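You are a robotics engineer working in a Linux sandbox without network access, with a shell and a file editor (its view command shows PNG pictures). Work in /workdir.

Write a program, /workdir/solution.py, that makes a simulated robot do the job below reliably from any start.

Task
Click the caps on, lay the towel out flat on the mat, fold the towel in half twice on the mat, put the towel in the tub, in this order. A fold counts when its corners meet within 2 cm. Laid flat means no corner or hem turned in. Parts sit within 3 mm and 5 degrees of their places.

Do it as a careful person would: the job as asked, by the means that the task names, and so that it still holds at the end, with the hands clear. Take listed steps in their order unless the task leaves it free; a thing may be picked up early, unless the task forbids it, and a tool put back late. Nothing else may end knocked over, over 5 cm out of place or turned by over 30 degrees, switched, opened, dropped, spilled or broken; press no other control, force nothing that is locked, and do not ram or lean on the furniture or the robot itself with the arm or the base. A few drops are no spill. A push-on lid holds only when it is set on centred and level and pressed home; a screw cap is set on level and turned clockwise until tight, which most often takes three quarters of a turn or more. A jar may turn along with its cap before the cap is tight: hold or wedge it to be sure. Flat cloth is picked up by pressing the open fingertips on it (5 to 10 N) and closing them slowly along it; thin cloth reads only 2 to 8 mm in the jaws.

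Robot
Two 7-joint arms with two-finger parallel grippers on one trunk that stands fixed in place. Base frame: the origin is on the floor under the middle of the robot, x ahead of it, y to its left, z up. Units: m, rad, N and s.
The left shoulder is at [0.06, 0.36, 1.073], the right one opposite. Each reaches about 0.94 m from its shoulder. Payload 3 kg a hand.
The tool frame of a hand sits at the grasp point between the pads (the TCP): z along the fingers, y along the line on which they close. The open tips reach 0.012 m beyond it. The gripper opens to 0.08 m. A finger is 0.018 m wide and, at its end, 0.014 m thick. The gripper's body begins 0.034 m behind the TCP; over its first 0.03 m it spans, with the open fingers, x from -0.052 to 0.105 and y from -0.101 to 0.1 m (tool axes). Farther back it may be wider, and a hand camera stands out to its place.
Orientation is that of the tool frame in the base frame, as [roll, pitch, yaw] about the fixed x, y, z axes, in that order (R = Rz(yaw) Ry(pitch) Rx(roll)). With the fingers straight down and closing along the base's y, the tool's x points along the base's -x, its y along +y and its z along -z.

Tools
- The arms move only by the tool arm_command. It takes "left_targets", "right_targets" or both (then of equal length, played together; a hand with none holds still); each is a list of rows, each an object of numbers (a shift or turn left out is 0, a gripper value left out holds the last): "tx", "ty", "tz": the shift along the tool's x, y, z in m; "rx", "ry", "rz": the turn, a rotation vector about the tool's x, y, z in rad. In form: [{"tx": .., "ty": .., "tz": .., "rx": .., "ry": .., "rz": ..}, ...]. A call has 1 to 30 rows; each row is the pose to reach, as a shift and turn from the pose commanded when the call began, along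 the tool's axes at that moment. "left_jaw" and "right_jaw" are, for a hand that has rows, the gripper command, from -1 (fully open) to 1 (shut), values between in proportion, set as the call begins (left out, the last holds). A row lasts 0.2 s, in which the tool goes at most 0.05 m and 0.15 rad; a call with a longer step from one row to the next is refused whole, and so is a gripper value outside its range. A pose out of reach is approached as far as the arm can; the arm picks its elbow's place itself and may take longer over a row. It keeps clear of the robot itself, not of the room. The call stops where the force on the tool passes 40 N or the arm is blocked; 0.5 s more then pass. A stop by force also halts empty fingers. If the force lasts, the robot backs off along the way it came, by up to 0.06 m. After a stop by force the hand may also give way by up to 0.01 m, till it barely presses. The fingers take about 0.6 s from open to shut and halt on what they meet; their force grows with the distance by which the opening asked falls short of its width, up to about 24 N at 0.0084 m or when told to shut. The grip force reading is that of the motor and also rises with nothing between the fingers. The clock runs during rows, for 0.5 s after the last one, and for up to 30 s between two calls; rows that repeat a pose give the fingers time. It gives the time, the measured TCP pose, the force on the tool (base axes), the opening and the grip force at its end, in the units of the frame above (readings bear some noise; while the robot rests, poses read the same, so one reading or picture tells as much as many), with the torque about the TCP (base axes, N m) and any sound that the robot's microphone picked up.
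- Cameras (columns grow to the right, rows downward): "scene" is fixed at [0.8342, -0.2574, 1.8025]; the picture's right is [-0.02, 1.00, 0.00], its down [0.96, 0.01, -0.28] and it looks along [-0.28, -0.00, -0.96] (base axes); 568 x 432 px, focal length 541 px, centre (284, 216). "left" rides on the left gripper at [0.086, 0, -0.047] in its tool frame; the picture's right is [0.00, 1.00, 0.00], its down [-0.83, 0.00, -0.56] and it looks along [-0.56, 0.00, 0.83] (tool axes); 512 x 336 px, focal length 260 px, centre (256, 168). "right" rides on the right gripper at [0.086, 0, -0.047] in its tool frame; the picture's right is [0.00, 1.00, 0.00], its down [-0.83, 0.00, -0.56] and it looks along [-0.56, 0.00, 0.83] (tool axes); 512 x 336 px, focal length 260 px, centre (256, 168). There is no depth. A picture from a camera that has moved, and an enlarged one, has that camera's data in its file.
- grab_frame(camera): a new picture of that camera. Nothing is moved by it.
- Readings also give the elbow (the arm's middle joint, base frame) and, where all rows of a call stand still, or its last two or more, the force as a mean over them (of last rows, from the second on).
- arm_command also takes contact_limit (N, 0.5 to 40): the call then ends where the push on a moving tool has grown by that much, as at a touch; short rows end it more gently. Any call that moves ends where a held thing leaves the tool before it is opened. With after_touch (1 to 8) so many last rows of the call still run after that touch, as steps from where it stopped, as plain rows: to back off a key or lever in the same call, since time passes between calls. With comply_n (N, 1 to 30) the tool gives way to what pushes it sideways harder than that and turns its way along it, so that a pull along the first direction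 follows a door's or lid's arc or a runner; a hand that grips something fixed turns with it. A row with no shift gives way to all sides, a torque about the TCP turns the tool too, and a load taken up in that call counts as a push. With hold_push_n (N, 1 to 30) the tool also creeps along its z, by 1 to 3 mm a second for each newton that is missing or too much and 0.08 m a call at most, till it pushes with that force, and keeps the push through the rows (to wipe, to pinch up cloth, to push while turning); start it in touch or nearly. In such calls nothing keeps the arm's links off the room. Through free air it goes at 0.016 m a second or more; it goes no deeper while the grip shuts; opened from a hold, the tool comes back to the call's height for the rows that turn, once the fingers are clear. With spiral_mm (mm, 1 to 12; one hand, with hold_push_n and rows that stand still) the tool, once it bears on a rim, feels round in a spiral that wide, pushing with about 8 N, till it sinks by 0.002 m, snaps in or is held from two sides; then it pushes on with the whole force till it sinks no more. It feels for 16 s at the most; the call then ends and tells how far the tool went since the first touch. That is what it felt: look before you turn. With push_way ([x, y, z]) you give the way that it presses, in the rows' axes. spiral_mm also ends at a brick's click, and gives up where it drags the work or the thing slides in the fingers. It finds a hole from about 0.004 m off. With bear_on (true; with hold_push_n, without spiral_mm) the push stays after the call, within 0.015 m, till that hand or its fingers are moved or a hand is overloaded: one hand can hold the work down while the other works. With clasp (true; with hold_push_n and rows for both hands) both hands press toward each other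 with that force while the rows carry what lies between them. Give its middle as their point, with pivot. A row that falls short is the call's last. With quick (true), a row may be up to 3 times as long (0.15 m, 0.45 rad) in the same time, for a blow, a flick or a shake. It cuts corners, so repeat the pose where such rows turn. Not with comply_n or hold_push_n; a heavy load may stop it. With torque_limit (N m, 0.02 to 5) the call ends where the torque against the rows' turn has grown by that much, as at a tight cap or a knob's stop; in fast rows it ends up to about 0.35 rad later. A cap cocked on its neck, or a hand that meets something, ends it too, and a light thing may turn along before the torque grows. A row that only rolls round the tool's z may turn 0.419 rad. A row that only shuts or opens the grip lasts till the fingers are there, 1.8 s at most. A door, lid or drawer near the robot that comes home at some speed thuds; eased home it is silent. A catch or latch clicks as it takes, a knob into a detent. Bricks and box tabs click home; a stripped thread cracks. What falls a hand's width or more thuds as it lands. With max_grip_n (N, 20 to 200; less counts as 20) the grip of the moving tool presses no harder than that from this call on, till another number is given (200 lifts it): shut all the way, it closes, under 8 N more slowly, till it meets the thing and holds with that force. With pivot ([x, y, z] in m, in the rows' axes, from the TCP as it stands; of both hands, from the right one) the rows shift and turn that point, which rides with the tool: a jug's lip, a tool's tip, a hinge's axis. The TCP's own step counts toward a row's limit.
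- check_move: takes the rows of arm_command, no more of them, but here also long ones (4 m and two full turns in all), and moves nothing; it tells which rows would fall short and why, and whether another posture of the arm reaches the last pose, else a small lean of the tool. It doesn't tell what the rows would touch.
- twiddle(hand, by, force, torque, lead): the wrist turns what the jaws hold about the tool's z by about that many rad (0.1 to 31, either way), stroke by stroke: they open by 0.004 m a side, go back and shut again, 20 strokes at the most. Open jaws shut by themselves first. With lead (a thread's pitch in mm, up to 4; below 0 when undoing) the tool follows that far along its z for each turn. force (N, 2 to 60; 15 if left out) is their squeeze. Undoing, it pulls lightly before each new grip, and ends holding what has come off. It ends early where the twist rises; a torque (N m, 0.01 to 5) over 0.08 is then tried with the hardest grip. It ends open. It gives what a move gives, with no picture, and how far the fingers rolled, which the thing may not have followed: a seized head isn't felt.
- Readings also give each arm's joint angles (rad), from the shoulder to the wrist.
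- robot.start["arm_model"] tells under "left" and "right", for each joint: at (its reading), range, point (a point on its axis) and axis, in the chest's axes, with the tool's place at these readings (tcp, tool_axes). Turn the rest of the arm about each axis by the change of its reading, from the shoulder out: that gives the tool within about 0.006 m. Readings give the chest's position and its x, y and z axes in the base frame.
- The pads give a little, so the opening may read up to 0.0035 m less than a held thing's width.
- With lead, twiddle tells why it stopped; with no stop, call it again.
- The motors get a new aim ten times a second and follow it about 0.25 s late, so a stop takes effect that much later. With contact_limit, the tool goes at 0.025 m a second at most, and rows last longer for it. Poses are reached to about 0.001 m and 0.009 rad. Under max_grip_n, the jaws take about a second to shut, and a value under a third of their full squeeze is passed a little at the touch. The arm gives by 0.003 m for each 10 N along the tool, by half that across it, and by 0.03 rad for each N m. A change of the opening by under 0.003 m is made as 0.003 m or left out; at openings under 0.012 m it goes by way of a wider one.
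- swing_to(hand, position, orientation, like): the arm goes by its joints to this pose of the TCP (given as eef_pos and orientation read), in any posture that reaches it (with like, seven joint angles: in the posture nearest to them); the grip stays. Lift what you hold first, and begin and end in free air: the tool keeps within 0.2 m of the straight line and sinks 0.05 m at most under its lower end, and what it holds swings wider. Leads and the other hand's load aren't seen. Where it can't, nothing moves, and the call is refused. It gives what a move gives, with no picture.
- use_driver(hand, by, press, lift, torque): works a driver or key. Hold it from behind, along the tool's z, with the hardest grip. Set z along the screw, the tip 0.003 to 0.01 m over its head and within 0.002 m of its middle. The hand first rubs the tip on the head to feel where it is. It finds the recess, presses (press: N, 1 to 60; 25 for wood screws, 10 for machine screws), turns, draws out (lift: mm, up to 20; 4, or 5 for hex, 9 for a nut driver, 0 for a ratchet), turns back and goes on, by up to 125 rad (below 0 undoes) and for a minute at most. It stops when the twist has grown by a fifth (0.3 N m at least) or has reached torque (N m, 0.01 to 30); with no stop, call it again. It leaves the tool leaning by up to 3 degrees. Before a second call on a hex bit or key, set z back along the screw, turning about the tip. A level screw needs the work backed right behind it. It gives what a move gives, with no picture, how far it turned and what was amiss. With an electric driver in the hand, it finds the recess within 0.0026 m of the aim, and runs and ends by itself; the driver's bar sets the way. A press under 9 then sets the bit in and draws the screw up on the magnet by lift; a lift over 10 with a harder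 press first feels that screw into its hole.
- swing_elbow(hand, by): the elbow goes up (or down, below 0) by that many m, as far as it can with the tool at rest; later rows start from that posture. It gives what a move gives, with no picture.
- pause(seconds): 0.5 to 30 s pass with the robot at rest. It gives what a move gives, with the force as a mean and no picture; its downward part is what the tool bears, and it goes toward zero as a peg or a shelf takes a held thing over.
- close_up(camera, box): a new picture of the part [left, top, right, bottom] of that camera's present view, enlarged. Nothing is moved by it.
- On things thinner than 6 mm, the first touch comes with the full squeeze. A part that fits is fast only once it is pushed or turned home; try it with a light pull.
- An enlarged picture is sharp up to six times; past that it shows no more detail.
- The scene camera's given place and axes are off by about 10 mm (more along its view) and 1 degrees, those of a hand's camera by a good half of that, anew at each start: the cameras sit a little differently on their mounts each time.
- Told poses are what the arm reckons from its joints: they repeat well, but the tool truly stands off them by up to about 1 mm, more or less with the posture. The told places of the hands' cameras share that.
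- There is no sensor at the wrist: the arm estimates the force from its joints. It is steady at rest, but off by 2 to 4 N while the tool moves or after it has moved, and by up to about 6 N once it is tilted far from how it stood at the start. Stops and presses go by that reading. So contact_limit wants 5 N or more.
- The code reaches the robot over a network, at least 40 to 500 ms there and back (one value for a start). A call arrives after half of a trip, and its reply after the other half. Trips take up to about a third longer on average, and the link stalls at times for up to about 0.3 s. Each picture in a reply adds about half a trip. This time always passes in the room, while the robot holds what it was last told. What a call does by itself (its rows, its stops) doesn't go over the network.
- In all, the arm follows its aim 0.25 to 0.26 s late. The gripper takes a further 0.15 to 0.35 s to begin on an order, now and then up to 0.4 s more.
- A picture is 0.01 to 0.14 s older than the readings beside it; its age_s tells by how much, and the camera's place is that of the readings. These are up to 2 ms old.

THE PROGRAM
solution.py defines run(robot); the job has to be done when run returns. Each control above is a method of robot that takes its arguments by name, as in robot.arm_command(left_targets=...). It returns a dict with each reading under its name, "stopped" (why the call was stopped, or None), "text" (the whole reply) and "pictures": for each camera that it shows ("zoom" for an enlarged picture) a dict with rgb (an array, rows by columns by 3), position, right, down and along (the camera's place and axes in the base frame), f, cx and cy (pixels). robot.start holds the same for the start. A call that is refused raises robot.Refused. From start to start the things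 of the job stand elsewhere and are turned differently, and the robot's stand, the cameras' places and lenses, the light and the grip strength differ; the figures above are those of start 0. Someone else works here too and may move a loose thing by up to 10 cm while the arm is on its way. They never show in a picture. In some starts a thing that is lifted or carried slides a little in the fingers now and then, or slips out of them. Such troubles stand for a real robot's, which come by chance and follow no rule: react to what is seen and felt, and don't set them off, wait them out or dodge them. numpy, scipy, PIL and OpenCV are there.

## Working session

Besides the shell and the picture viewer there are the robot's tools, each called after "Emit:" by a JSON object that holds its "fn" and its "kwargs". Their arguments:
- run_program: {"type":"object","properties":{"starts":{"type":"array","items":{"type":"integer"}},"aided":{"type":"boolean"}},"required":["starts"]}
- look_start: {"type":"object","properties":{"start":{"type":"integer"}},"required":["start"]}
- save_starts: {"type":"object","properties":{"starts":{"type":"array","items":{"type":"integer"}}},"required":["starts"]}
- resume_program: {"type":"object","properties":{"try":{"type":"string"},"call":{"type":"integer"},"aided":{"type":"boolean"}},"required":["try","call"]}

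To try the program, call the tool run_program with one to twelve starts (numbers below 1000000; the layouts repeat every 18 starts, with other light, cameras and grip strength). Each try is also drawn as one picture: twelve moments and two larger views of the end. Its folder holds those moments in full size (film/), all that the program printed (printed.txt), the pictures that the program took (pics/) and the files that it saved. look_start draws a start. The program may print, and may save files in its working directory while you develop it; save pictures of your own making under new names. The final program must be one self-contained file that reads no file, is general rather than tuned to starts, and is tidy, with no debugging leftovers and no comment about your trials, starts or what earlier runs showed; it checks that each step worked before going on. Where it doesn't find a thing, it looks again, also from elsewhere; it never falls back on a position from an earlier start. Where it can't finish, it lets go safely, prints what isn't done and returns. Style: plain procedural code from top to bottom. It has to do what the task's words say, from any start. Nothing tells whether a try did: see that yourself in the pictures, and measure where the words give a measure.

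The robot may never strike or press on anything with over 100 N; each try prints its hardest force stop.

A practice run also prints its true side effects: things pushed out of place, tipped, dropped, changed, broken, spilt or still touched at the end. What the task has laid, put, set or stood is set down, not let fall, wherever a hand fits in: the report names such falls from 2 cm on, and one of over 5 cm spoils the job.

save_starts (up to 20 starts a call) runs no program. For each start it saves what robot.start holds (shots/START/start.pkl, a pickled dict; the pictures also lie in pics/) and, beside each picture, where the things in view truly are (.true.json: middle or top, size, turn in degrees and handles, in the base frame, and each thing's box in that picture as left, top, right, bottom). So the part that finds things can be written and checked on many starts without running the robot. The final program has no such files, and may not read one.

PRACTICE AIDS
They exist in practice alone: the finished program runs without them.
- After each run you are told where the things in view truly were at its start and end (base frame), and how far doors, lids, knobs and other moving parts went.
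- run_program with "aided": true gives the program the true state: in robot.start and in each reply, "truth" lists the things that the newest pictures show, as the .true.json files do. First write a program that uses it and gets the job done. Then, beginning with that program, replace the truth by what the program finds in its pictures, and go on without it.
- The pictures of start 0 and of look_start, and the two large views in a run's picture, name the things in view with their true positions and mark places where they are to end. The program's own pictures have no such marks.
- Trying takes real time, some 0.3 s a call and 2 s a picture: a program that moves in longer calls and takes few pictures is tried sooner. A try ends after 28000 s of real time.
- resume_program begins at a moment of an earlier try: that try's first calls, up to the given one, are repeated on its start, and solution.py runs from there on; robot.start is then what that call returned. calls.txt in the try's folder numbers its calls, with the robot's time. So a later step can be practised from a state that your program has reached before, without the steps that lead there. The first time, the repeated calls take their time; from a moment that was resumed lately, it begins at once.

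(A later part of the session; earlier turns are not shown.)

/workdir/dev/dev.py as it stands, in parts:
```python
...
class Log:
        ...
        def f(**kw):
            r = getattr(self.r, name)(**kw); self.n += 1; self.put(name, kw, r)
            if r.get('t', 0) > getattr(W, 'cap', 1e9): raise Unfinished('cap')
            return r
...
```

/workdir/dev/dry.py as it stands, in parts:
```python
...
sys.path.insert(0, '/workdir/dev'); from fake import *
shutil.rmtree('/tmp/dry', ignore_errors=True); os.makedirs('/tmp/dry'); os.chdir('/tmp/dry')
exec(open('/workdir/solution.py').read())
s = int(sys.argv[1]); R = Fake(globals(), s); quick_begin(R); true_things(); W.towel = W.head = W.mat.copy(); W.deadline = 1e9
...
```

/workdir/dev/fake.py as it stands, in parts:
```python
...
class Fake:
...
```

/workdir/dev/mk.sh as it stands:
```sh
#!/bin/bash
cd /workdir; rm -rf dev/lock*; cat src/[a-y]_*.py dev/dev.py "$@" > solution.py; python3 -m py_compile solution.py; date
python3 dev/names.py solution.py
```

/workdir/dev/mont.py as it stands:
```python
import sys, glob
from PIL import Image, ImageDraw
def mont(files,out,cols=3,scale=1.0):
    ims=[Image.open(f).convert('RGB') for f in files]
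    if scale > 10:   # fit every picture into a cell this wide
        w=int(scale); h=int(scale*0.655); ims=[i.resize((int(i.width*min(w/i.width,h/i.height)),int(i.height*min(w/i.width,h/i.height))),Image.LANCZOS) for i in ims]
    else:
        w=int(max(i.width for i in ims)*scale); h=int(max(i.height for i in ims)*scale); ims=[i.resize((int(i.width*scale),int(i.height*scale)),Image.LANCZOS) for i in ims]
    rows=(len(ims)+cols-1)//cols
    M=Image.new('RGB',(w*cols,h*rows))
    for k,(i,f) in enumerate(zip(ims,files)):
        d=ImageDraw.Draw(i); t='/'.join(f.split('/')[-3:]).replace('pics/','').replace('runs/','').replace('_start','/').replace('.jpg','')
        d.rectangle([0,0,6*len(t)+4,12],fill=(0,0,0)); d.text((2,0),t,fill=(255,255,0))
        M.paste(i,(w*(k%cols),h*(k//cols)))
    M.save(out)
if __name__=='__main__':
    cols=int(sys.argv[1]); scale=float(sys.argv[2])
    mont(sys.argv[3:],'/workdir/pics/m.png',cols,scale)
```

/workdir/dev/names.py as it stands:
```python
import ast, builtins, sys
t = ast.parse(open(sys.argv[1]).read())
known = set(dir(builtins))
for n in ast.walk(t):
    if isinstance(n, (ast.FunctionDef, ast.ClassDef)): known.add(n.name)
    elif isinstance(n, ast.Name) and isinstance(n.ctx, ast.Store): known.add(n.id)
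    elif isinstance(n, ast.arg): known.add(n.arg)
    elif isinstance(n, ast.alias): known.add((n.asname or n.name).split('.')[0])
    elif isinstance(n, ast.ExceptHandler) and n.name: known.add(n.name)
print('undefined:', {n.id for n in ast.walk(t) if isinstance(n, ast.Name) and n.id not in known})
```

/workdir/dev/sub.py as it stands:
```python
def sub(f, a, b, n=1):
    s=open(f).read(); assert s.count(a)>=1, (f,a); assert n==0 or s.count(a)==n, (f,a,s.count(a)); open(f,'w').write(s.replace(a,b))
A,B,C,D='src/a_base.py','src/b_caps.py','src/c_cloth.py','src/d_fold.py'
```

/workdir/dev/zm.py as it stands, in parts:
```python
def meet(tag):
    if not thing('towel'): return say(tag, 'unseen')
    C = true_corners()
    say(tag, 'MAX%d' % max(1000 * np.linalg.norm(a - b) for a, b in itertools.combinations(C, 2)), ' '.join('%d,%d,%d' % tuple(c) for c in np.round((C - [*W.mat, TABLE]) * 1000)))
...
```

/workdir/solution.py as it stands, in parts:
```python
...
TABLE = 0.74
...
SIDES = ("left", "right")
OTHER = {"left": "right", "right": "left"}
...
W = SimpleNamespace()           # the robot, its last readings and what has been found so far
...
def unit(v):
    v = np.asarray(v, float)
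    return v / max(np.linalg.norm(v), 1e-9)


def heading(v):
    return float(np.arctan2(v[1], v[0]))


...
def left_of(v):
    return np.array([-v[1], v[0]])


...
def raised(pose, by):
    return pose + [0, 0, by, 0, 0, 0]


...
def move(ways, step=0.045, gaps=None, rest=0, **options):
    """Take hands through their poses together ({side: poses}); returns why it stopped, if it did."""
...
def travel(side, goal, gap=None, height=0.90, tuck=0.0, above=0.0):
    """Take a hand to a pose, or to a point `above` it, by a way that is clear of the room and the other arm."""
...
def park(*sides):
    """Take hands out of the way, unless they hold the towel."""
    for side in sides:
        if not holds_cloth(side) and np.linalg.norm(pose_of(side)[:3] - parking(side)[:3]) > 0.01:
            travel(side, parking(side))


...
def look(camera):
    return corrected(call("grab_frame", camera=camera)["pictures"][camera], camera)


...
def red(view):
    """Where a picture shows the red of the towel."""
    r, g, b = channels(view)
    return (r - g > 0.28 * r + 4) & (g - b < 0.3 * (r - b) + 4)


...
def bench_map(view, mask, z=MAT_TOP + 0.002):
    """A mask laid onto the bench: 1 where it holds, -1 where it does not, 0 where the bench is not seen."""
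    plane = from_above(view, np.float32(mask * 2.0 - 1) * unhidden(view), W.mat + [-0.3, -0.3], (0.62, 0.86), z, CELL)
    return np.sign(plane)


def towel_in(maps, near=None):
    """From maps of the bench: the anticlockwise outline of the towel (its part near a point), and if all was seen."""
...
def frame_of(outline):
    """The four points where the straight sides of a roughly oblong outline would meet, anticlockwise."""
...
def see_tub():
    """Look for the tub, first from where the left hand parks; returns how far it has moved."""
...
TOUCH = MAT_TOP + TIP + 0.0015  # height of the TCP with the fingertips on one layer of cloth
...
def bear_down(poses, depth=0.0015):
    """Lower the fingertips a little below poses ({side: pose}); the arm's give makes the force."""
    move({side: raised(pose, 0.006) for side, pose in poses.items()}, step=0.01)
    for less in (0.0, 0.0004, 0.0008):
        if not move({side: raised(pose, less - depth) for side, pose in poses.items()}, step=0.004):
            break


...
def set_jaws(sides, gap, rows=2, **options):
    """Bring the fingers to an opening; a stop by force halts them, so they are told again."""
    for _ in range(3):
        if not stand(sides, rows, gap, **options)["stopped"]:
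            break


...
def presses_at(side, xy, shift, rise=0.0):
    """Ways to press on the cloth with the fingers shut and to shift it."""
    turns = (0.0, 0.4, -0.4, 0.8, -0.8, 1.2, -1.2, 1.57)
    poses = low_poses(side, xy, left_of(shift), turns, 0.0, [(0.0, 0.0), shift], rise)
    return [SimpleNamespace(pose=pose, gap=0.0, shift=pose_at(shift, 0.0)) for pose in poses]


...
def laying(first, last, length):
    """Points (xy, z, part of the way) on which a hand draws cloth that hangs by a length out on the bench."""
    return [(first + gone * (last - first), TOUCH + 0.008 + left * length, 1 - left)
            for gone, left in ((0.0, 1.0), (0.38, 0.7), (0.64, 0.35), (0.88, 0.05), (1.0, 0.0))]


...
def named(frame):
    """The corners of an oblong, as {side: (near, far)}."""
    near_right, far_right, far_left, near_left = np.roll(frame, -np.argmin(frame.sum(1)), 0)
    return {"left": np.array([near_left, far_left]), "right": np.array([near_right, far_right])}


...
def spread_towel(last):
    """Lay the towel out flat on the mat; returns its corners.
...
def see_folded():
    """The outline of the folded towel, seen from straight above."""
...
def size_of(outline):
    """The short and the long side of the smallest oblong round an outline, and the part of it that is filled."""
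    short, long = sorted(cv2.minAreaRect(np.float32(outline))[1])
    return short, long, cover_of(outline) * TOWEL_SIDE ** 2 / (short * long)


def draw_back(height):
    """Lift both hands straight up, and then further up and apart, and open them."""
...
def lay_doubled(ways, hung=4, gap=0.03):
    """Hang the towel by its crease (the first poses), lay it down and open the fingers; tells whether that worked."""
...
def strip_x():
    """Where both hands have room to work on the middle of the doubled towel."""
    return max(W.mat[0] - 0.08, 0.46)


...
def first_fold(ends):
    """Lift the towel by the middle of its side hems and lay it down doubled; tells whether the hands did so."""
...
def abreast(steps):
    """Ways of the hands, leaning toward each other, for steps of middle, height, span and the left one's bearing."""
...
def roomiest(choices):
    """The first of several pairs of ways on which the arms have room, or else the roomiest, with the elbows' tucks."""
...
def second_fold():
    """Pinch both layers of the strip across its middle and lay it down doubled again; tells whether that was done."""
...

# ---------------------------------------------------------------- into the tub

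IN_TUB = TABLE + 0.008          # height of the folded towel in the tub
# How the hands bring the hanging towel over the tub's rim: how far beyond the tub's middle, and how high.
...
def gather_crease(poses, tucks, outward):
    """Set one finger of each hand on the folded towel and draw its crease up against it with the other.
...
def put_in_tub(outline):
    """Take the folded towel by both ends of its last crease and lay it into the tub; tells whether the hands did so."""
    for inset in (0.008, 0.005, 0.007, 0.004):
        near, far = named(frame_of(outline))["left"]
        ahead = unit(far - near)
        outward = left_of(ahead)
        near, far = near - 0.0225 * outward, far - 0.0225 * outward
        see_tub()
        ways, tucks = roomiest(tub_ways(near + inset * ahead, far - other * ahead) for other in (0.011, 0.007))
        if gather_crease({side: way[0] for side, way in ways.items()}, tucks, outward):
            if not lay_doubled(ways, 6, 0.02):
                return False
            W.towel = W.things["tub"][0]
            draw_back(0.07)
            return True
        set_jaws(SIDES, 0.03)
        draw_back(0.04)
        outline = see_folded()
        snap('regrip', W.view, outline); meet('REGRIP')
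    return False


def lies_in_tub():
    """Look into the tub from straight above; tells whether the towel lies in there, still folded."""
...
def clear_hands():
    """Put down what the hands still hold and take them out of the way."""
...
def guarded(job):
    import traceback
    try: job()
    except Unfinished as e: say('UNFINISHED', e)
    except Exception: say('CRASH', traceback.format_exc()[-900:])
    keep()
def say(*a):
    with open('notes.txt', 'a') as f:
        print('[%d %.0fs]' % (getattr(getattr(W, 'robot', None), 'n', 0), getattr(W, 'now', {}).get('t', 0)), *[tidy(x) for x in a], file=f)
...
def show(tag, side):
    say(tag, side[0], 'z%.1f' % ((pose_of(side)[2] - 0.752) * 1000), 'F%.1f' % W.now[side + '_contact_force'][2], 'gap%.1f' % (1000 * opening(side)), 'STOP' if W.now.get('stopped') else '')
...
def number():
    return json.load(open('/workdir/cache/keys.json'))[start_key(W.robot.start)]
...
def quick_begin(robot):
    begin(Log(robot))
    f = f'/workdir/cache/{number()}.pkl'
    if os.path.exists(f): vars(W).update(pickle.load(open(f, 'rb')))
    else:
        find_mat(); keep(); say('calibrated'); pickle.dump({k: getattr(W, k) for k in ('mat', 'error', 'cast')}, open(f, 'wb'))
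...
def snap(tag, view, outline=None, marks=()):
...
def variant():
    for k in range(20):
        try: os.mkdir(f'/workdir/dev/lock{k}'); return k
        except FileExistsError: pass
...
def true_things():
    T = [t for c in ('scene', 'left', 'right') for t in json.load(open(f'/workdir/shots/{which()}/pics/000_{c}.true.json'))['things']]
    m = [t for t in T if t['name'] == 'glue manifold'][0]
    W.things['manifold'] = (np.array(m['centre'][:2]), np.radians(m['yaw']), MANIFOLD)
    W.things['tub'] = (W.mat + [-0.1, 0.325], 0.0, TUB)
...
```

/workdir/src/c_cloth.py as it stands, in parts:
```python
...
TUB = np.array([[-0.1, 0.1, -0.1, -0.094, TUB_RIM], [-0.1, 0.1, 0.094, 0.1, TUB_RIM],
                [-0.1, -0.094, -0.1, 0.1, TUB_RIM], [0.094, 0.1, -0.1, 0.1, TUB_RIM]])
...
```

```bash
cd /workdir && grep -n "middle = middle" dev/d_fold_v*.py; cat > dev/t51.py <<'EOF'
import glob, re, numpy as np, itertools
np.set_printoptions(precision=1, suppress=True, linewidth=200)
def corners(s): return np.array([[int(v) for v in c.split(',')] for c in re.findall(r'-?\d+,-?\d+,-?\d+', s)], float)
def span(C, k=3): return max(np.linalg.norm((a - b)[:k]) for a, b in itertools.combinations(C, 2))
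R = []
for d in [f[:-10] for f in sorted(glob.glob('runs/08*_*/notes.txt') + glob.glob('runs/09*_*/notes.txt'))]:
    cur = None
    for l in open(d + '/notes.txt'):
        l = l.split('] ', 1)[-1]
        if l.startswith('true FLAT') and 'None' not in l:
            C = corners(l); m = C.mean(0); key = [(c[0] > m[0], c[1] > m[1]) for c in C]
            try: order = [key.index(k) for k in ((True, False), (False, False), (False, True), (True, True))]
            except ValueError: cur = None; continue
            cur = dict(run=d[5:], order=order, flat=C[order], b=[], r=[]); R.append(cur)
        elif cur is None: continue
        elif l.startswith('PACKET'): cur['size'] = [float(v) for v in l.split()[1:]]
        elif l.startswith('offset2'): cur['off'] = [float(v) for v in l.split()[1:]]
        elif l.startswith('ridge') and 'off' in cur: cur['r'].append(l.split()[2] + l.split()[5][3:] + '/' + l.split()[4][1:])
        elif l.startswith('hems MAX'): cur['hems'] = corners(l)[cur['order']]
        elif re.match(r'(FOLD1|FOLD2|TUB) MAX', l): cur.setdefault(l.split()[0], corners(l)[cur['order']])
F = [r for r in R if 'FOLD2' in r and 'off' in r]
for r in F:
    C = r['FOLD2']; C = C - C.mean(0)
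    print(r['run'].ljust(12), 'off', r['off'], 'shear %d' % (C[:2, 0].mean() - C[2:, 0].mean()), 'dy %d %d' % (C[1, 1] - C[2, 1], C[0, 1] - C[3, 1]), '3D %d' % span(C), r['r'], np.round(np.array(r['size'][:2]) * 1000))
EOF
python3 dev/t51.py
```

```text
dev/d_fold_v10.py:186:    middle = middle - 0.002 * left_of(ahead)       # the half that comes to lie below falls short by about twice that
dev/d_fold_v11.py:186:    middle = middle - 0.005 * left_of(ahead)       # the half that comes to lie below falls short by about twice that
dev/d_fold_v12.py:186:    middle = middle - 0.005 * left_of(ahead)       # the half that comes to lie below falls short by about twice that
dev/d_fold_v13.py:186:    middle = middle - 0.0065 * left_of(ahead)      # the half that comes to lie below falls short by about twice that
080_start1   off [-0.0, -0.6] shear 0 dy -11 -5 3D 12 ['l4.0/7.8', 'r2.2/7.2'] [148. 150.]
080_start10  off [-0.8, -0.8] shear 2 dy -5 0 3D 19 ['l4.0/3.8', 'r3.2/7.0'] [151. 151.]
080_start12  off [0.6, 0.8] shear 13 dy -29 -32 3D 53 ['l2.2/4.5', 'r2.2/7.2', 'l3.2/6.5'] [161. 172.]
080_start17  off [-1.3, -0.9] shear 1 dy -5 -5 3D 10 ['l5.0/4.9', 'r3.2/4.4'] [151. 152.]
080_start2   off [-1.4, -3.6] shear 0 dy -6 -2 3D 21 ['l3.8/6.1', 'r2.1/7.6'] [151. 153.]
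080_start4   off [-3.6, -5.8] shear -2 dy -14 -3 3D 17 ['l3.8/3.5', 'r2.0/7.7'] [148. 152.]
080_start5   off [-1.7, -0.9] shear -4 dy -6 -4 3D 12 ['l4.5/3.9', 'r2.0/4.5'] [149. 154.]
086_start0   off [1.3, 1.5] shear 29 dy -15 -5 3D 38 ['l4.8/2.8', 'r0.0/5.8', 'r3.1/6.3'] [155. 170.]
086_start11  off [-0.6, -1.1] shear 4 dy -11 -4 3D 14 ['l4.0/2.8', 'r3.2/6.4'] [148. 149.]
086_start13  off [-1.5, -2.1] shear 2 dy -12 -7 3D 15 ['l3.8/5.0', 'r3.2/4.4'] [148. 152.]
086_start14  off [0.5, -0.2] shear 0 dy -12 -4 3D 14 ['l4.6/7.4', 'r3.3/3.8'] [149. 151.]
086_start15  off [-0.6, 0.7] shear 0 dy -10 -8 3D 12 ['l3.5/4.6', 'r3.2/5.1'] [149. 153.]
086_start17  off [-2.3, -2.7] shear 0 dy -12 -5 3D 13 ['l4.3/3.0', 'r3.2/6.0'] [148. 151.]
086_start6   off [-5.5, -7.8] shear -1 dy -9 -5 3D 29 ['l2.2/6.0', 'r1.9/5.6', 'l3.7/6.5'] [151. 162.]
086_start8   off [-1.2, -3.6] shear 0 dy -10 -3 3D 12 ['l4.3/5.4', 'r1.9/6.0'] [150. 152.]
089_start108 off [-2.5, -3.6] shear -6 dy -7 -3 3D 15 ['l4.1/4.2', 'r2.1/7.0'] [153. 153.]
089_start109 off [-0.4, -0.3] shear 3 dy -11 -9 3D 16 ['l4.0/5.2', 'r6.8/7.5'] [149. 150.]
089_start110 off [-2.5, -1.9] shear -1 dy -9 -9 3D 15 ['l3.4/4.9', 'r2.2/7.2'] [149. 152.]
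089_start112 off [-1.4, -0.2] shear -6 dy -14 0 3D 16 ['l2.9/3.9', 'r2.2/5.0'] [152. 156.]
089_start113 off [-2.0, -4.2] shear -1 dy -8 -3 3D 11 ['l5.4/7.5', 'r7.2/9.9'] [147. 151.]
089_start118 off [-2.9, -3.7] shear -4 dy -9 -3 3D 14 ['l4.4/6.9', 'r2.2/5.3'] [149. 154.]
089_start120 off [-2.6, -0.2] shear -3 dy -10 -5 3D 14 ['l5.1/4.3', 'r5.3/7.9'] [149. 153.]
089_start123 off [-2.6, -1.6] shear -3 dy -10 -4 3D 20 ['l4.8/8.4', 'r0.0/3.7', 'r2.9/7.9'] [148. 153.]
089_start124 off [-4.0, -5.3] shear -2 dy -4 -5 3D 12 ['l4.8/5.1', 'r2.2/5.6'] [150. 154.]
090_start0   off [-3.4, -3.1] shear -1 dy -14 -4 3D 15 ['l3.7/3.5', 'r6.5/6.2'] [150. 151.]
090_start1   off [-4.9, -6.8] shear 3 dy -8 -5 3D 19 ['l4.3/5.9', 'r5.2/8.3'] [147. 150.]
090_start10  off [-5.2, -4.3] shear 0 dy -12 -6 3D 14 ['l3.2/4.6', 'r7.2/8.3'] [150. 151.]
090_start11  off [-5.1, -6.3] shear -1 dy -10 -3 3D 16 ['l4.2/8.5', 'r7.2/7.5'] [151. 152.]
090_start14  off [-5.3, -6.4] shear 0 dy -13 -5 3D 16 ['l2.9/8.3', 'r6.5/7.0'] [149. 152.]
090_start17  off [-6.1, -5.9] shear 12 dy -11 -4 3D 19 ['l4.3/4.9', 'r10.4/6.8'] [150. 158.]
090_start2   off [-4.1, -5.7] shear -1 dy -12 -4 3D 15 ['l4.9/7.8', 'r2.1/5.2'] [149. 155.]
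090_start5   off [-7.0, -6.9] shear 3 dy -16 -7 3D 17 ['l3.9/4.3', 'r5.9/7.1'] [149. 152.]
090_start6   off [-5.6, -6.6] shear -8 dy -13 -3 3D 15 ['l3.3/6.3', 'r5.9/5.8'] [152. 152.]
091_start0   off [-3.3, -1.9] shear -15 dy -42 -5 3D 47 ['l4.1/1.6', 'r2.0/9.3'] [149. 152.]
091_start1   off [-4.9, -5.4] shear -2 dy -11 -5 3D 13 ['l4.0/13.3', 'r6.5/6.9'] [149. 153.]
091_start11  off [-6.3, -8.1] shear 5 dy -14 -4 3D 18 ['l4.2/4.8', 'r8.4/6.5'] [149. 152.]
091_start14  off [-5.5, -6.6] shear -5 dy -13 -2 3D 16 ['l3.9/6.5', 'r2.1/5.0'] [150. 156.]
091_start17  off [-4.2, -3.7] shear -6 dy -10 -4 3D 14 ['l4.7/4.8', 'r2.2/6.0'] [150. 155.]
091_start2   off [-4.8, -5.3] shear -3 dy -7 -6 3D 13 ['l4.7/9.5', 'r2.1/6.6'] [149. 154.]
091_start4   off [-5.0, -4.8] shear 2 dy -5 -2 3D 20 ['l3.2/2.7', 'r2.3/8.2'] [151. 158.]
091_start5   off [-5.6, -5.1] shear -10 dy -1 22 3D 27 ['l3.1/4.8', 'r3.1/6.7'] [154. 163.]
091_start6   off [-6.0, -6.2] shear -6 dy -10 -1 3D 29 ['l2.2/4.7', 'r2.2/8.6', 'l3.3/6.2'] [152. 163.]
091_start8   off [-4.3, -5.2] shear 23 dy -16 -6 3D 31 ['l4.3/4.6', 'r1.9/10.2'] [151. 162.]
091_start9   off [-5.4, -3.4] shear -2 dy -12 -1 3D 16 ['l4.0/3.4', 'r1.9/8.3'] [150. 151.]
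092_start0   off [-2.4, -2.3] shear -2 dy -11 -5 3D 12 ['l4.4/3.2', 'r6.8/7.1', 'r2.0/7.2'] [148. 149.]
092_start10  off [-7.5, -9.2] shear 0 dy 2 -4 3D 32 ['l4.0/3.6', 'r6.5/8.1'] [148. 159.]
092_start11  off [-4.0, -5.4] shear -2 dy -11 -4 3D 15 ['l4.0/4.1', 'r6.8/6.2'] [150. 152.]
092_start11  off [-2.2, -2.2] shear -2 dy -6 0 3D 14 ['l4.2/9.2', 'r6.6/6.0'] [148. 151.]
092_start12  off [-4.0, -4.0] shear -13 dy -11 -7 3D 18 ['l4.0/5.8', 'r4.0/8.2'] [151. 157.]
092_start13  off [-5.4, -6.2] shear -3 dy -10 -7 3D 16 ['l3.5/5.0', 'r2.1/4.4', 'r2.4/5.2'] [150. 154.]
092_start13  off [-5.5, -5.6] shear 9 dy -2 -5 3D 23 ['l2.8/6.0', 'r2.1/4.2', 'r2.4/7.8'] [151. 155.]
092_start14  off [-4.5, -6.0] shear 10 dy -11 -4 3D 17 ['l4.0/7.1', 'r11.5/8.6'] [148. 156.]
092_start17  off [-5.3, -4.6] shear -2 dy -8 -4 3D 13 ['l4.7/3.5', 'r6.8/6.7'] [150. 151.]
092_start17  off [-2.4, -1.8] shear -33 dy 5 29 3D 117 ['l10.4/6.2', 'r2.2/5.9'] [185. 190.]
092_start2   off [-1.0, -5.2] shear -10 dy -21 -6 3D 31 ['l3.8/6.8', 'r2.1/4.8'] [147. 156.]
092_start39  off [-8.0, -11.1] shear 13 dy -13 10 3D 20 ['l4.3/2.5', 'r2.2/5.9'] [150. 150.]
092_start43  off [-8.1, -7.7] shear -2 dy -9 -1 3D 22 ['l4.4/5.5', 'r2.0/5.3'] [151. 153.]
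092_start5   off [-5.7, -6.8] shear -3 dy -14 -4 3D 15 ['l4.2/4.9', 'r2.2/3.8', 'r1.7/6.3'] [150. 153.]
092_start51  off [-6.9, -6.6] shear -2 dy -11 -3 3D 18 ['l3.7/3.6', 'r2.2/9.1'] [151. 151.]
093_start0   off [-6.4, -6.3] shear 0 dy -10 -2 3D 14 ['l4.1/2.9', 'r2.0/8.8'] [150. 150.]
093_start1   off [-6.2, -7.9] shear 22 dy -17 -4 3D 31 ['l4.1/13.2', 'r2.0/10.6'] [154. 162.]
093_start10  off [-6.5, -7.0] shear -2 dy -12 -4 3D 15 ['l3.6/3.6', 'r2.2/7.6'] [150. 151.]
093_start11  off [-7.0, -8.1] shear 0 dy 21 26 3D 29 ['l4.6/6.5', 'r8.0/6.5'] [150. 162.]
093_start12  off [-8.7, -7.9] shear 1 dy 0 -3 3D 20 ['l4.3/5.6', 'r4.7/7.6'] [147. 151.]
093_start13  off [-10.6, -17.8] shear 6 dy -11 10 3D 19 ['l3.8/5.2', 'r7.0/8.8'] [150. 150.]
093_start14  off [-6.6, -7.2] shear 1 dy 0 12 3D 14 ['l3.6/6.7', 'r3.2/6.3'] [154. 155.]
093_start17  off [-7.5, -5.9] shear -23 dy 11 34 3D 43 ['l2.2/5.5', 'r2.5/7.0', 'l2.9/5.6'] [160. 167.]
093_start5   off [-7.0, -6.7] shear 8 dy -7 -6 3D 13 ['l5.0/4.4', 'r10.1/6.1'] [149. 156.]
093_start6   off [-7.3, -8.3] shear -4 dy -10 0 3D 12 ['l4.8/6.5', 'r1.9/5.1'] [149. 153.]
093_start8   off [-8.1, -10.5] shear 21 dy -10 -5 3D 24 ['l4.7/5.7', 'r5.6/8.0'] [151. 162.]
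```

```bash
cd /workdir && grep -n -A22 "^def gather_crease" dev/d_fold_v12.py | head -60; grep -n -A18 "^def gather_crease\|^def scoop" dev/d_fold_v10.py dev/d_fold_v11.py | cut -d- -f3- | head -60; cat > dev/t52.py <<'EOF'
import glob, re, numpy as np, itertools, sys
np.set_printoptions(precision=1, suppress=True, linewidth=200)
def corners(s): return np.array([[int(v) for v in c.split(',')] for c in re.findall(r'-?\d+,-?\d+,-?\d+', s)], float)
def span(C, k=3): return max(np.linalg.norm((a - b)[:k]) for a, b in itertools.combinations(C, 2))
for d in [f[:-10] for p in sys.argv[1:] for f in sorted(glob.glob(f'runs/{p}_*/notes.txt'))]:
    order = None; base = None; g = []; v = ''
    for l in open(d + '/notes.txt'):
        l = l.split('] ', 1)[-1]
        if l.startswith('scoop '): v = l.split()[1]
        if l.startswith('true FLAT') and 'None' not in l:
            C = corners(l); m = C.mean(0); key = [(c[0] > m[0], c[1] > m[1]) for c in C]
            try: order = [key.index(k) for k in ((True, False), (False, False), (False, True), (True, True))]
            except ValueError: order = None
        elif order is None: continue
        elif re.match(r'(FOLD2|back) MAX', l): base = corners(l)[order]; g = []
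        elif re.match(r'scooped [lr] ', l): g.append(l.split()[1] + l.split()[4][3:])
        elif re.match(r'(TUB|TRIAL|laidB) MAX', l) and base is not None:
            C = corners(l)[order]; D = C - base; D -= D[1:].mean(0)
            print(d[5:].ljust(12), 'v' + v, '%2d -> %2d (2D %2d)' % (span(base), span(C), span(C, 2)), 'dx', D[:, 0].round().astype(int), 'dy', D[:, 1].round().astype(int), g); base = None
EOF
python3 dev/t52.py '08[5-9]' '09*'
```

```text
221:def gather_crease(poses, tucks, outward):
222-    """Set one finger of each hand on the folded towel and draw its crease up against it with the other."""
223-    steps = [(gap, {side: pose + pose_at(0.375 * gap * outward, 0.001, 0.0, -0.1 * outward) for side, pose in poses.items()})
224-             for gap in (0.038, 0.026, 0.014)]
225-    widest, first = steps[0]
226-    go_above({side: SimpleNamespace(pose=pose, gap=widest) for side, pose in first.items()}, tucks)
227-    bear_down(first, 0.0)
228-    for gap, step in steps[1:]:
229-        if move(step, gaps=dict.fromkeys(SIDES, gap), rest=1):
230-            move(step, gaps=dict.fromkeys(SIDES, gap), rest=1)
231-    set_jaws(SIDES, 0.0, max_grip_n=20)
232-    show('scooped', 'left'); show('scooped', 'right'); meet('scooped')
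233-    return 0.0028 < opening("left") < 0.009 and 0.0028 < opening("right") < 0.015
234-
235-
236-def put_in_tub(outline):
237-    """Take the folded towel by both ends of its last crease and lay it into the tub; tells whether the hands did so."""
238-    for inset in (0.008, 0.005, 0.007, 0.004):
239-        near, far = named(frame_of(outline))["left"]
240-        ahead = unit(far - near)
241-        outward = left_of(ahead)
242-        near, far = near - 0.024 * outward, far - 0.024 * outward
243-        see_tub()
dev/d_fold_v10.py:220:def gather_crease(poses, tucks, outward):
    """Set one finger of each hand on the folded towel and draw its crease up against it with the other."""
    steps = [(gap, {side: pose + pose_at(0.375 * gap * outward, 0.001, 0.0, -0.1 * outward) for side, pose in poses.items()})
             for gap in (0.038, 0.026, 0.014)]
    widest, first = steps[0]
    go_above({side: SimpleNamespace(pose=pose, gap=widest) for side, pose in first.items()}, tucks)
    bear_down(first, 0.0)
    for gap, step in steps[1:]:
        if move(step, gaps=dict.fromkeys(SIDES, gap), rest=1):
            move(step, gaps=dict.fromkeys(SIDES, gap), rest=1)
    set_jaws(SIDES, 0.0, max_grip_n=20)
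    show('scooped', 'left'); show('scooped', 'right'); meet('scooped')
    return all(0.0028 < opening(side) < 0.009 for side in SIDES)


def put_in_tub(outline):
    """Take the folded towel by both ends of its last crease and lay it into the tub; tells whether the hands did so."""
    for inset in (0.008, 0.005, 0.007, 0.004):
        near, far = named(frame_of(outline))["left"]

dev/d_fold_v11.py:221:def gather_crease(poses, tucks, outward):
    """Set one finger of each hand on the folded towel and draw its crease up against it with the other."""
    steps = [(gap, {side: pose + pose_at(0.375 * gap * outward, 0.001, 0.0, -0.1 * outward) for side, pose in poses.items()})
             for gap in (0.038, 0.026, 0.014)]
    widest, first = steps[0]
    go_above({side: SimpleNamespace(pose=pose, gap=widest) for side, pose in first.items()}, tucks)
    bear_down(first, 0.0)
    for gap, step in steps[1:]:
        if move(step, gaps=dict.fromkeys(SIDES, gap), rest=1):
            move(step, gaps=dict.fromkeys(SIDES, gap), rest=1)
    set_jaws(SIDES, 0.0, max_grip_n=20)
    show('scooped', 'left'); show('scooped', 'right'); meet('scooped')
    return 0.0028 < opening("left") < 0.009 and 0.0028 < opening("right") < 0.015


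def put_in_tub(outline):
    """Take the folded towel by both ends of its last crease and lay it into the tub; tells whether the hands did so."""
    for inset in (0.008, 0.005, 0.007, 0.004):
        near, far = named(frame_of(outline))["left"]
086_start11  v 14 -> 18 (2D 18) dx [ 6 -4  3  1] dy [-6  8 -3 -4] ['l9.2', 'r8.4', 'l7.4', 'r7.0']
089_start108 v 15 -> 16 (2D 16) dx [16  6 -1 -5] dy [-3  6 -2 -3] ['l11.5', 'r3.1', 'l4.2', 'r3.6']
089_start109 v 16 -> 17 (2D 15) dx [ 6 -3  4 -1] dy [-4  8 -5 -2] ['l10.4', 'r4.0', 'l4.0', 'r4.3']
089_start110 v 15 -> 21 (2D 20) dx [18  5 -2 -4] dy [-4  7  0 -7] ['l3.9', 'r3.1']
089_start113 v 11 -> 17 (2D 17) dx [12 -2  2  0] dy [-7  8  0 -7] ['l4.6', 'r10.1', 'l3.8', 'r9.0', 'l4.2', 'r6.4']
089_start118 v 14 -> 22 (2D 22) dx [16 -1  3 -2] dy [-6  6 -3 -2] ['l4.4', 'r4.4']
089_start120 v 14 -> 23 (2D 23) dx [ 8  0 -3  2] dy [-4 -4  8 -5] ['l4.8', 'r4.4']
089_start123 v 20 -> 29 (2D 25) dx [22 -5  0  4] dy [ 2  0  2 -3] ['l6.6', 'r7.5']
089_start124 v 12 -> 37 (2D 37) dx [16  7 -6 -2] dy [-14  -4  12  -8] ['l6.4', 'r7.7']
090_start0   v 15 -> 29 (2D 28) dx [ 0 -2  5 -4] dy [-4 -7  7 -1] ['l5.1', 'r5.4']
090_start1   v 19 -> 24 (2D 18) dx [ 5  0 -1  0] dy [-6  8  0 -8] ['l5.9', 'r10.6']
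090_start10  v 14 -> 23 (2D 23) dx [ 5 -1  0  0] dy [-5  6  3 -9] ['l4.3', 'r9.7']
090_start11  v 16 -> 18 (2D 18) dx [ 4 -8  6  2] dy [ 0  1  1 -1] ['l7.2', 'r3.8']
090_start14  v 16 -> 29 (2D 29) dx [ 8 -1 -3  3] dy [-8 -2  6 -4] ['l6.3', 'r4.0']
090_start2   v 15 -> 31 (2D 31) dx [14 -2  3  0] dy [-11   2   8 -11] ['l4.2', 'r4.2']
090_start5   v 17 -> 36 (2D 35) dx [-2  7 -4 -2] dy [-4 -6 10 -3] ['l5.0', 'r9.5']
090_start6   v 15 -> 22 (2D 21) dx [ 4  5 -4 -2] dy [-1 -3  5 -2] ['l4.8', 'r3.7']
091_start0   v 47 -> 18 (2D 17) dx [ 19  20 -15  -4] dy [ 10  16 -22   6] ['l5.1', 'r4.8']
091_start1   v 13 -> 18 (2D 17) dx [8 0 0 1] dy [ -1  16 -10  -6] ['l9.5', 'r9.5', 'l4.0', 'r4.0']
091_start11  v 18 -> 19 (2D 19) dx [ 7 -2  2  0] dy [ -3  15 -10  -6] ['l7.0', 'r8.4']
091_start14  v 16 -> 28 (2D 25) dx [23 16 -7 -8] dy [-1  1 -1 -1] ['l5.4', 'r3.7']
091_start17  v 14 -> 16 (2D 16) dx [13  3  1 -3] dy [-2 13 -8 -4] ['l9.0', 'r5.8', 'l4.0', 'r5.0']
091_start2   v 13 -> 22 (2D 22) dx [11 -1  0  2] dy [-5 12 -6 -7] ['l8.9', 'r10.3']
091_start9   v 16 -> 21 (2D 19) dx [ 6 12 -9 -4] dy [ 3  3 -1 -1] ['l5.3', 'r11.8']
092_start0   v0 12 -> 18 (2D 17) dx [ 5 10 -6 -5] dy [-3  3 -1 -2] ['l6.1', 'r4.4']
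092_start11  v0 15 -> 24 (2D 23) dx [ 3 -9  8  1] dy [ 0 12 -9 -3] ['l6.4', 'r6.6']
092_start13  v0 16 -> 10 (2D  9) dx [ 4  2 -3  1] dy [ 4  2 -1  0] ['l4.9', 'r3.2']
092_start17  v1 13 -> 23 (2D 22) dx [13 -6  0  6] dy [-5 12 -6 -6] ['l5.8', 'r4.0']
092_start2   v1 31 -> 25 (2D 24) dx [10 -5 -2  6] dy [ -4  13  -4 -10] ['l9.3', 'r9.7', 'l4.2', 'r10.1']
092_start39  v0 20 -> 22 (2D 21) dx [-10   6  -3  -3] dy [-10   1  -2   0] ['l5.0', 'r10.7']
092_start43  v1 22 -> 24 (2D 19) dx [ 8 11 -6 -5] dy [ 5  1 -2  0] ['l5.2', 'r9.6']
092_start5   v1 15 -> 18 (2D 17) dx [10 -3  1  2] dy [-3 13 -8 -5] ['l4.8', 'r10.1']
092_start51  v0 18 -> 21 (2D 16) dx [ 9 -3  0  2] dy [-3 10 -6 -4] ['l5.3', 'r2.2', 'l5.0', 'r2.2', 'l5.0', 'r5.0']
093_start0   v 14 -> 22 (2D 19) dx [ 5  9 -3 -6] dy [ 1 -1  0  2] ['l5.1', 'r10.9']
093_start10  v 15 -> 12 (2D 10) dx [ 4  5 -3 -3] dy [ 3  3 -3 -1] ['l5.4', 'r10.4']
093_start12  v 20 -> 23 (2D 17) dx [ 1  3 -2 -1] dy [-1  4 -1 -3] ['l5.0', 'r10.4']
093_start13  v 19 -> 22 (2D 22) dx [ 3  3 -4  0] dy [ 2  5 -3 -3] ['l5.6', 'r10.9']
093_start14  v 14 -> 25 (2D 24) dx [-2 -1 -2  3] dy [ 6  6 -1 -6] ['l7.9', 'r4.3']
093_start5   v 13 -> 28 (2D 26) dx [ 9 10 -7 -3] dy [-2 -1  2 -2] ['l5.9', 'r3.1']
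093_start6   v 12 -> 12 (2D 10) dx [ 6  2 -2  1] dy [-2  1  0 -1] ['l6.3', 'r5.9']
```

```bash
cd /workdir; for d in 093_start17 093_start2 091_start6 086_start6; do echo == $d; grep -A14 -E "STRIP" runs/$d/notes.txt | cut -c1-150 | head -18; ls runs/$d/*hem.jpg; done; python3 dev/mont.py 4 400 $(for d in 093_start17 093_start2 091_start6 093_start0 093_start5 093_start10 093_start6 093_start12; do ls runs/$d/s*hem.jpg | tail -1; done)
```

```text
== 093_start17
[152 298s] STRIP 0.1509 0.298 0.9523
[152 298s] FOLD1 MAX297 -150,-145,4 -150,-143,2 -140,152,2 -141,151,3
[156 308s] hems -0.002 0 0
[156 308s] hems MAX297 -150,-145,4 -150,-143,2 -140,152,2 -141,151,3
[162 317s] hems -0.00175 0.01 0
[162 317s] hems MAX295 -148,-142,4 -150,-143,2 -140,152,2 -143,145,3
[162 317s] room 1 0.012
[167 327s] offset2 -7.5 -5.9
[171 335s] ridge 2.0 l z5.0 F5.5 gap2.2 
[171 335s] ridge 2.0 r z4.8 F7.0 gap2.5 
[175 344s] ridge 3.0 l z4.8 F5.6 gap2.9 
[176 348s] hung MAX55 -150,-147,48 -156,-129,45 -131,-114,8 -129,-118,22
[177 352s] laid MAX43 -156,-7,7 -163,-7,2 -136,-41,2 -139,-17,2
[178 353s] release [-0.147  0.099] [-0.014  0.1  ]
[192 378s] PACKET 0.16 0.167 0.8684
runs/093_start17/s08_hem.jpg
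runs/093_start17/s09_hem.jpg
== 093_start2
[262 448s] STRIP 0.1525 0.2981 0.9432
[262 448s] FOLD1 MAX298 -149,165,2 -143,-131,11 -148,-128,16 -150,167,6
[266 456s] hems -0.002 0 0
[266 456s] hems MAX298 -149,165,2 -143,-131,11 -148,-128,16 -150,167,6
[272 462s] hems -0.002 0.00875 0
[272 462s] hems MAX296 -149,165,2 -143,-131,11 -149,-125,16 -149,162,7
[278 468s] hems -0.0025 0.00925 0
[278 468s] hems MAX296 -149,165,2 -143,-131,12 -149,-125,16 -149,161,7
[278 468s] room 1 0.012
[283 478s] offset2 -6.3 -8.1
[287 484s] ridge 2.0 l z5.0 F4.5 gap0.0 
[287 484s] ridge 2.0 r z5.0 F5.0 gap2.1 
[291 491s] ridge 3.0 l z4.9 F4.9 gap2.5 
[295 498s] ridge 4.0 l z4.9 F7.0 gap2.3 
[297 500s] UNFINISHED cap
runs/093_start2/s14_hem.jpg
runs/093_start2/s15_hem.jpg
runs/093_start2/s16_hem.jpg
== 091_start6
[206 382s] STRIP 0.1524 0.2976 0.9641
[206 382s] FOLD1 MAX297 -101,-121,6 -98,-121,2 -100,176,3 -102,175,4
[210 389s] hems -0.002 0 0
[210 389s] hems MAX297 -101,-121,6 -98,-121,2 -100,176,3 -102,175,4
[216 397s] hems -0.00175 0 0
[216 397s] hems MAX297 -103,-117,7 -98,-121,2 -100,176,3 -105,170,2
[222 404s] hems -0.00175 0.00775 0
[222 404s] hems MAX297 -103,-116,7 -98,-121,2 -100,176,3 -105,170,2
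[222 404s] room 13 0.012
[227 417s] offset2 -6.0 -6.2
[231 425s] ridge 2.0 l z5.8 F4.7 gap2.2 
[231 425s] ridge 2.0 r z4.9 F8.6 gap2.2 
[235 434s] ridge 3.0 l z5.5 F6.2 gap3.3 
[236 437s] hung MAX53 -114,-121,55 -97,-91,28 -94,-82,24 -102,-85,43
[237 440s] laid MAX30 -112,-14,9 -105,-34,2 -97,-32,2 -106,-4,2
runs/091_start6/s10_hem.jpg
runs/091_start6/s11_hem.jpg
runs/091_start6/s12_hem.jpg
== 086_start6
[146 278s] STRIP 0.152 0.297 0.9579
[146 278s] FOLD1 MAX289 -96,-111,25 -90,-114,2 -100,175,2 -101,174,4
[150 288s] hems -0.00075 0 0
[150 288s] hems MAX289 -96,-111,25 -90,-114,2 -100,175,2 -101,174,4
[154 292s] ODD  ['left hand out of reach, approached as far as the arm can: row 3 (row 3: the arm is stret
[156 295s] hems -0.001 0.005 0
[156 295s] hems MAX290 -97,-110,23 -90,-114,2 -100,176,2 -99,174,4
[161 301s] ODD  ['left hand out of reach, approached as far as the arm can: row 1 (row 1: the arm is stret
[162 302s] hems -0.00125 0.0095 0
[162 302s] hems MAX289 -98,-108,22 -90,-114,2 -100,175,2 -98,174,4
[162 302s] room 1 0.012
[167 314s] offset2 -5.5 -7.8
[171 322s] ridge 2.0 l z5.4 F6.0 gap2.2 
[171 322s] ridge 2.0 r z5.0 F5.6 gap1.9 
[175 330s] ridge 3.0 l z5.2 F6.5 gap3.7 
runs/086_start6/s08_hem.jpg
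runs/086_start6/s09_hem.jpg
runs/086_start6/s10_hem.jpg
```

View /workdir/pics/m.png

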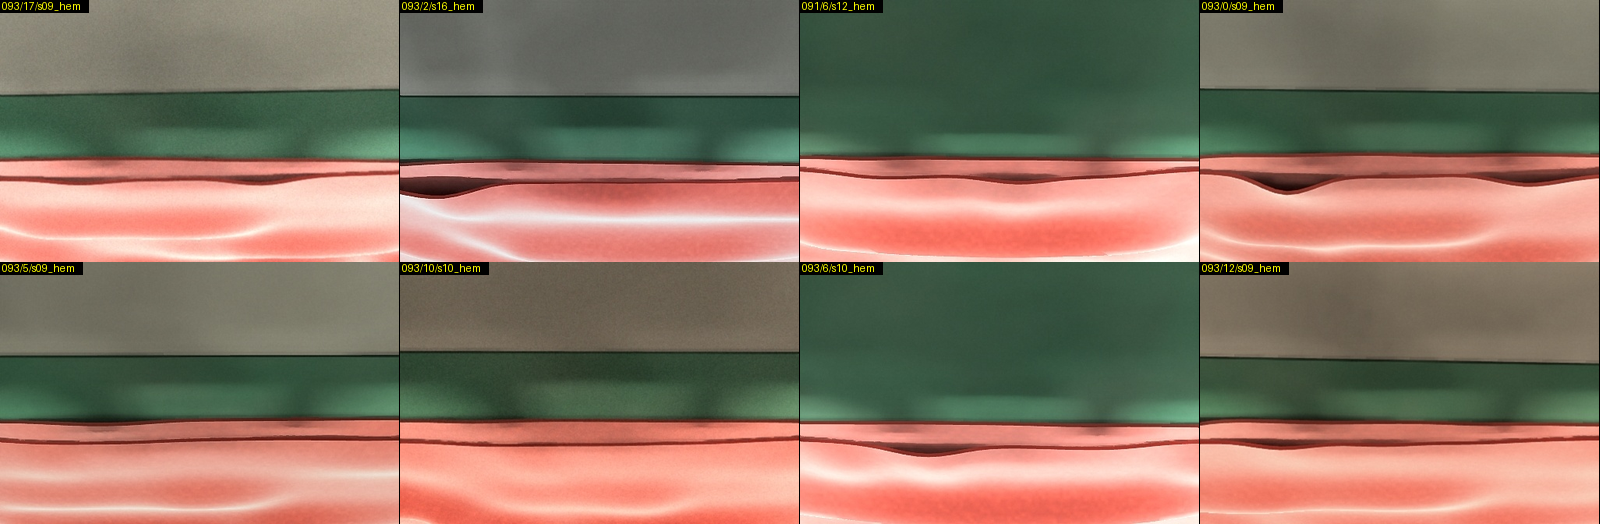

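```bash
cd /workdir && cat > /tmp/e.py <<'EOF'
exec(open('dev/sub.py').read())
sub(D,'''    middle = middle - 0.0065 * left_of(ahead)      # the half that comes to lie below falls short by about twice that
''','''    middle = middle - 0.001 * left_of(ahead)
''')
sub(D,'''# ---------------------------------------------------------------- into the tub
''','''def pat_corners(outline, floor=0.0):
    """Brush the uppermost of the folded towel's corners outward, in case it curls up, and press it flat."""
    frame = frame_of(outline)
    corner = named(frame)["right"][0]
    inward = unit(frame.mean(0) - corner)
    for side in ("left", "right") if floor else ("right", "left"):
        park(OTHER[side])
        for press in presses_at(side, corner + 0.034 * inward, -0.02 * inward, floor + 0.008)[:1]:
            end = press.pose + press.shift
            travel(side, press.pose, 0.0, 0.85, 0.0, 0.05)
            move({side: [press.pose, end]}, step=0.01)
            bear_down({side: raised(end, -0.006)}, 0.0)
            show('pat', side)
            move({side: raised(end, 0.05)}, step=0.025)
            return


# ---------------------------------------------------------------- into the tub
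''')
sub(D,'''        near, far = near - 0.0225 * outward, far - 0.0225 * outward
''','''        near, far = near - FLAP[0] * outward, far - FLAP[1] * outward
''')
sub(D,'''IN_TUB = TABLE + 0.008 ''','''FLAP = (0.0225, 0.0225)
IN_TUB = TABLE + 0.008 ''')
EOF
python3 /tmp/e.py; cat > dev/w8.py <<'EOF'
FLAPS = [(0.0225, 0.016), (0.017, 0.016), (0.0225, 0.028)]
STARTS = [0, 1, 5, 6, 8, 10, 11, 12, 13, 14, 17, 4]
def mat_trial(outline):
    near, far = named(frame_of(outline))["left"]
    ahead = unit(far - near); outward = left_of(ahead)
    near, far = near - FLAP[0] * outward + 0.008 * ahead, far - FLAP[1] * outward
    def choices():
        for other, x, back, end in itertools.product((0.011, 0.007), strip_x() + np.array([0.0, -0.03, 0.03]), (0.11, 0.085), (0.09, 0.07)):
            f = far - other * ahead
            span, angle, middle = np.linalg.norm(near - f), heading(f - near) + np.pi, (near + f) / 2
            first, last = np.array([x, W.mat[1] - back]), np.array([x, W.mat[1] + end])
            steps = [(middle, TOUCH + z, span, angle) for z in (0.0, 0.08, 0.17)] + [(first, TOUCH + 0.16, span, np.pi)]
            yield abreast(steps + [(xy, z, span, np.pi) for xy, z, _ in laying(first, last, 0.133)])
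    ways, tucks = roomiest(choices())
    if not gather_crease({side: way[0] for side, way in ways.items()}, tucks, outward):
        say('BADGRIP'); set_jaws(SIDES, 0.03); draw_back(0.04); return
    lay_doubled(ways); draw_back(0.04); meet('TRIAL')
def job():
    global FLAP
    k = STARTS.index(number())
    see_tub(); W.towel = W.head = W.mat + [0.12, 0.33]
    ends = spread_towel(None)
    if not (first_fold(ends) and second_fold()): return say('FAILED')
    outline = see_folded(); say('PACKET', *size_of(outline)); snap('packet', W.view, outline); meet('FOLD2')
    pat_corners(outline); meet('patted')
    for i in range(3):
        FLAP = FLAPS[(k + i) % 3]; outline = see_folded(); say('scoop', (k + i) % 3, size_of(outline)); meet('back')
        if i < 2: mat_trial(outline)
    if put_in_tub(outline):
        lies_in_tub()
        view = look("left"); outline, _ = towel_in([bench_map(view, red(view), IN_TUB)])
        pat_corners(outline, 0.003); meet('patted')
    say('DONE'); clear_hands(); meet('END')
def run(robot):
    quick_begin(robot); true_things(); W.deadline = 1e9; W.cap = 640
    guarded(job)
EOF
cat > dev/dry4.py <<'EOF'
import os, sys, shutil, time
sys.path.insert(0, '/workdir/dev'); from fake import *
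shutil.rmtree('/tmp/dry', ignore_errors=True); os.makedirs('/tmp/dry'); os.chdir('/tmp/dry')
exec(open('/workdir/solution.py').read())
s = int(sys.argv[1]); R = Fake(globals(), s); quick_begin(R); true_things(); W.towel = W.head = W.mat.copy(); W.deadline = 1e9
see_tub()
R.poly = box(-0.075, 0.075, -0.035, 0.115) + [strip_x() - W.mat[0], 0]; W.towel = W.mat + [-0.07, 0.04]; o = see_folded(); pat_corners(o); mat_trial(o); print(put_in_tub(see_folded()))
pat_corners(o + [-0.1 - strip_x() + W.mat[0], 0.285], 0.003)
print(open('notes.txt').read()[-1800:])
EOF
bash dev/mk.sh dev/zm.py dev/w8.py && for s in 5 6 17; do python3 dev/dry4.py $s; done
```

```text
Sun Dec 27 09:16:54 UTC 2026
undefined: set()
True
[2 3s] tub [-0.1    0.326] -0.0008614 ()
[16 23s] pat r z4.5 F0.0 gap0.0 
[17 24s] room 1 0.012
[30 43s] scooped l z5.5 F0.0 gap3.5 
[30 43s] scooped r z5.5 F0.0 gap3.5 
[30 43s] scooped unseen
[31 47s] hung unseen
[32 50s] laid unseen
[35 54s] TRIAL unseen
[48 71s] tub [-0.1    0.326] -0.0008614 ()
[48 71s] NO ROOM -0.01691
[60 89s] scooped l z5.5 F0.0 gap3.5 
[60 89s] scooped r z5.5 F0.0 gap3.5 
[60 89s] scooped unseen
[61 93s] hung unseen
[62 96s] laid unseen
[72 110s] pat l z7.5 F0.0 gap0.0 

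True
[2 3s] tub [-0.1    0.324] 0.003215 ()
[16 23s] pat r z4.5 F0.0 gap0.0 
[17 24s] room 9 0.012
[30 43s] scooped l z5.5 F0.0 gap3.5 
[30 43s] scooped r z5.5 F0.0 gap3.5 
[30 43s] scooped unseen
[31 47s] hung unseen
[32 50s] laid unseen
[35 53s] TRIAL unseen
[48 71s] tub [-0.1    0.324] 0.003215 ()
[48 71s] NO ROOM -0.004037
[60 89s] scooped l z5.5 F0.0 gap3.5 
[60 89s] scooped r z5.5 F0.0 gap3.5 
[60 89s] scooped unseen
[61 93s] hung unseen
[62 96s] laid unseen
[72 110s] pat l z7.5 F0.0 gap0.0 

True
[2 3s] tub [-0.099  0.324] -0.0008063 ()
[19 27s] pat r z4.5 F0.0 gap0.0 
[20 28s] room 1 0.004858
[33 47s] scooped l z5.5 F0.0 gap3.5 
[33 47s] scooped r z5.5 F0.0 gap3.5 
[33 47s] scooped unseen
[34 51s] hung unseen
[35 54s] laid unseen
[38 58s] TRIAL unseen
[51 75s] tub [-0.099  0.324] -0.0008063 ()
[51 75s] NO ROOM -0.004035
[63 93s] scooped l z5.5 F0.0 gap3.5 
[63 93s] scooped r z5.5 F0.0 gap3.5 
[63 93s] scooped unseen
[64 97s] hung unseen
[65 100s] laid unseen
[75 114s] pat l z7.5 F0.0 gap0.0 
```

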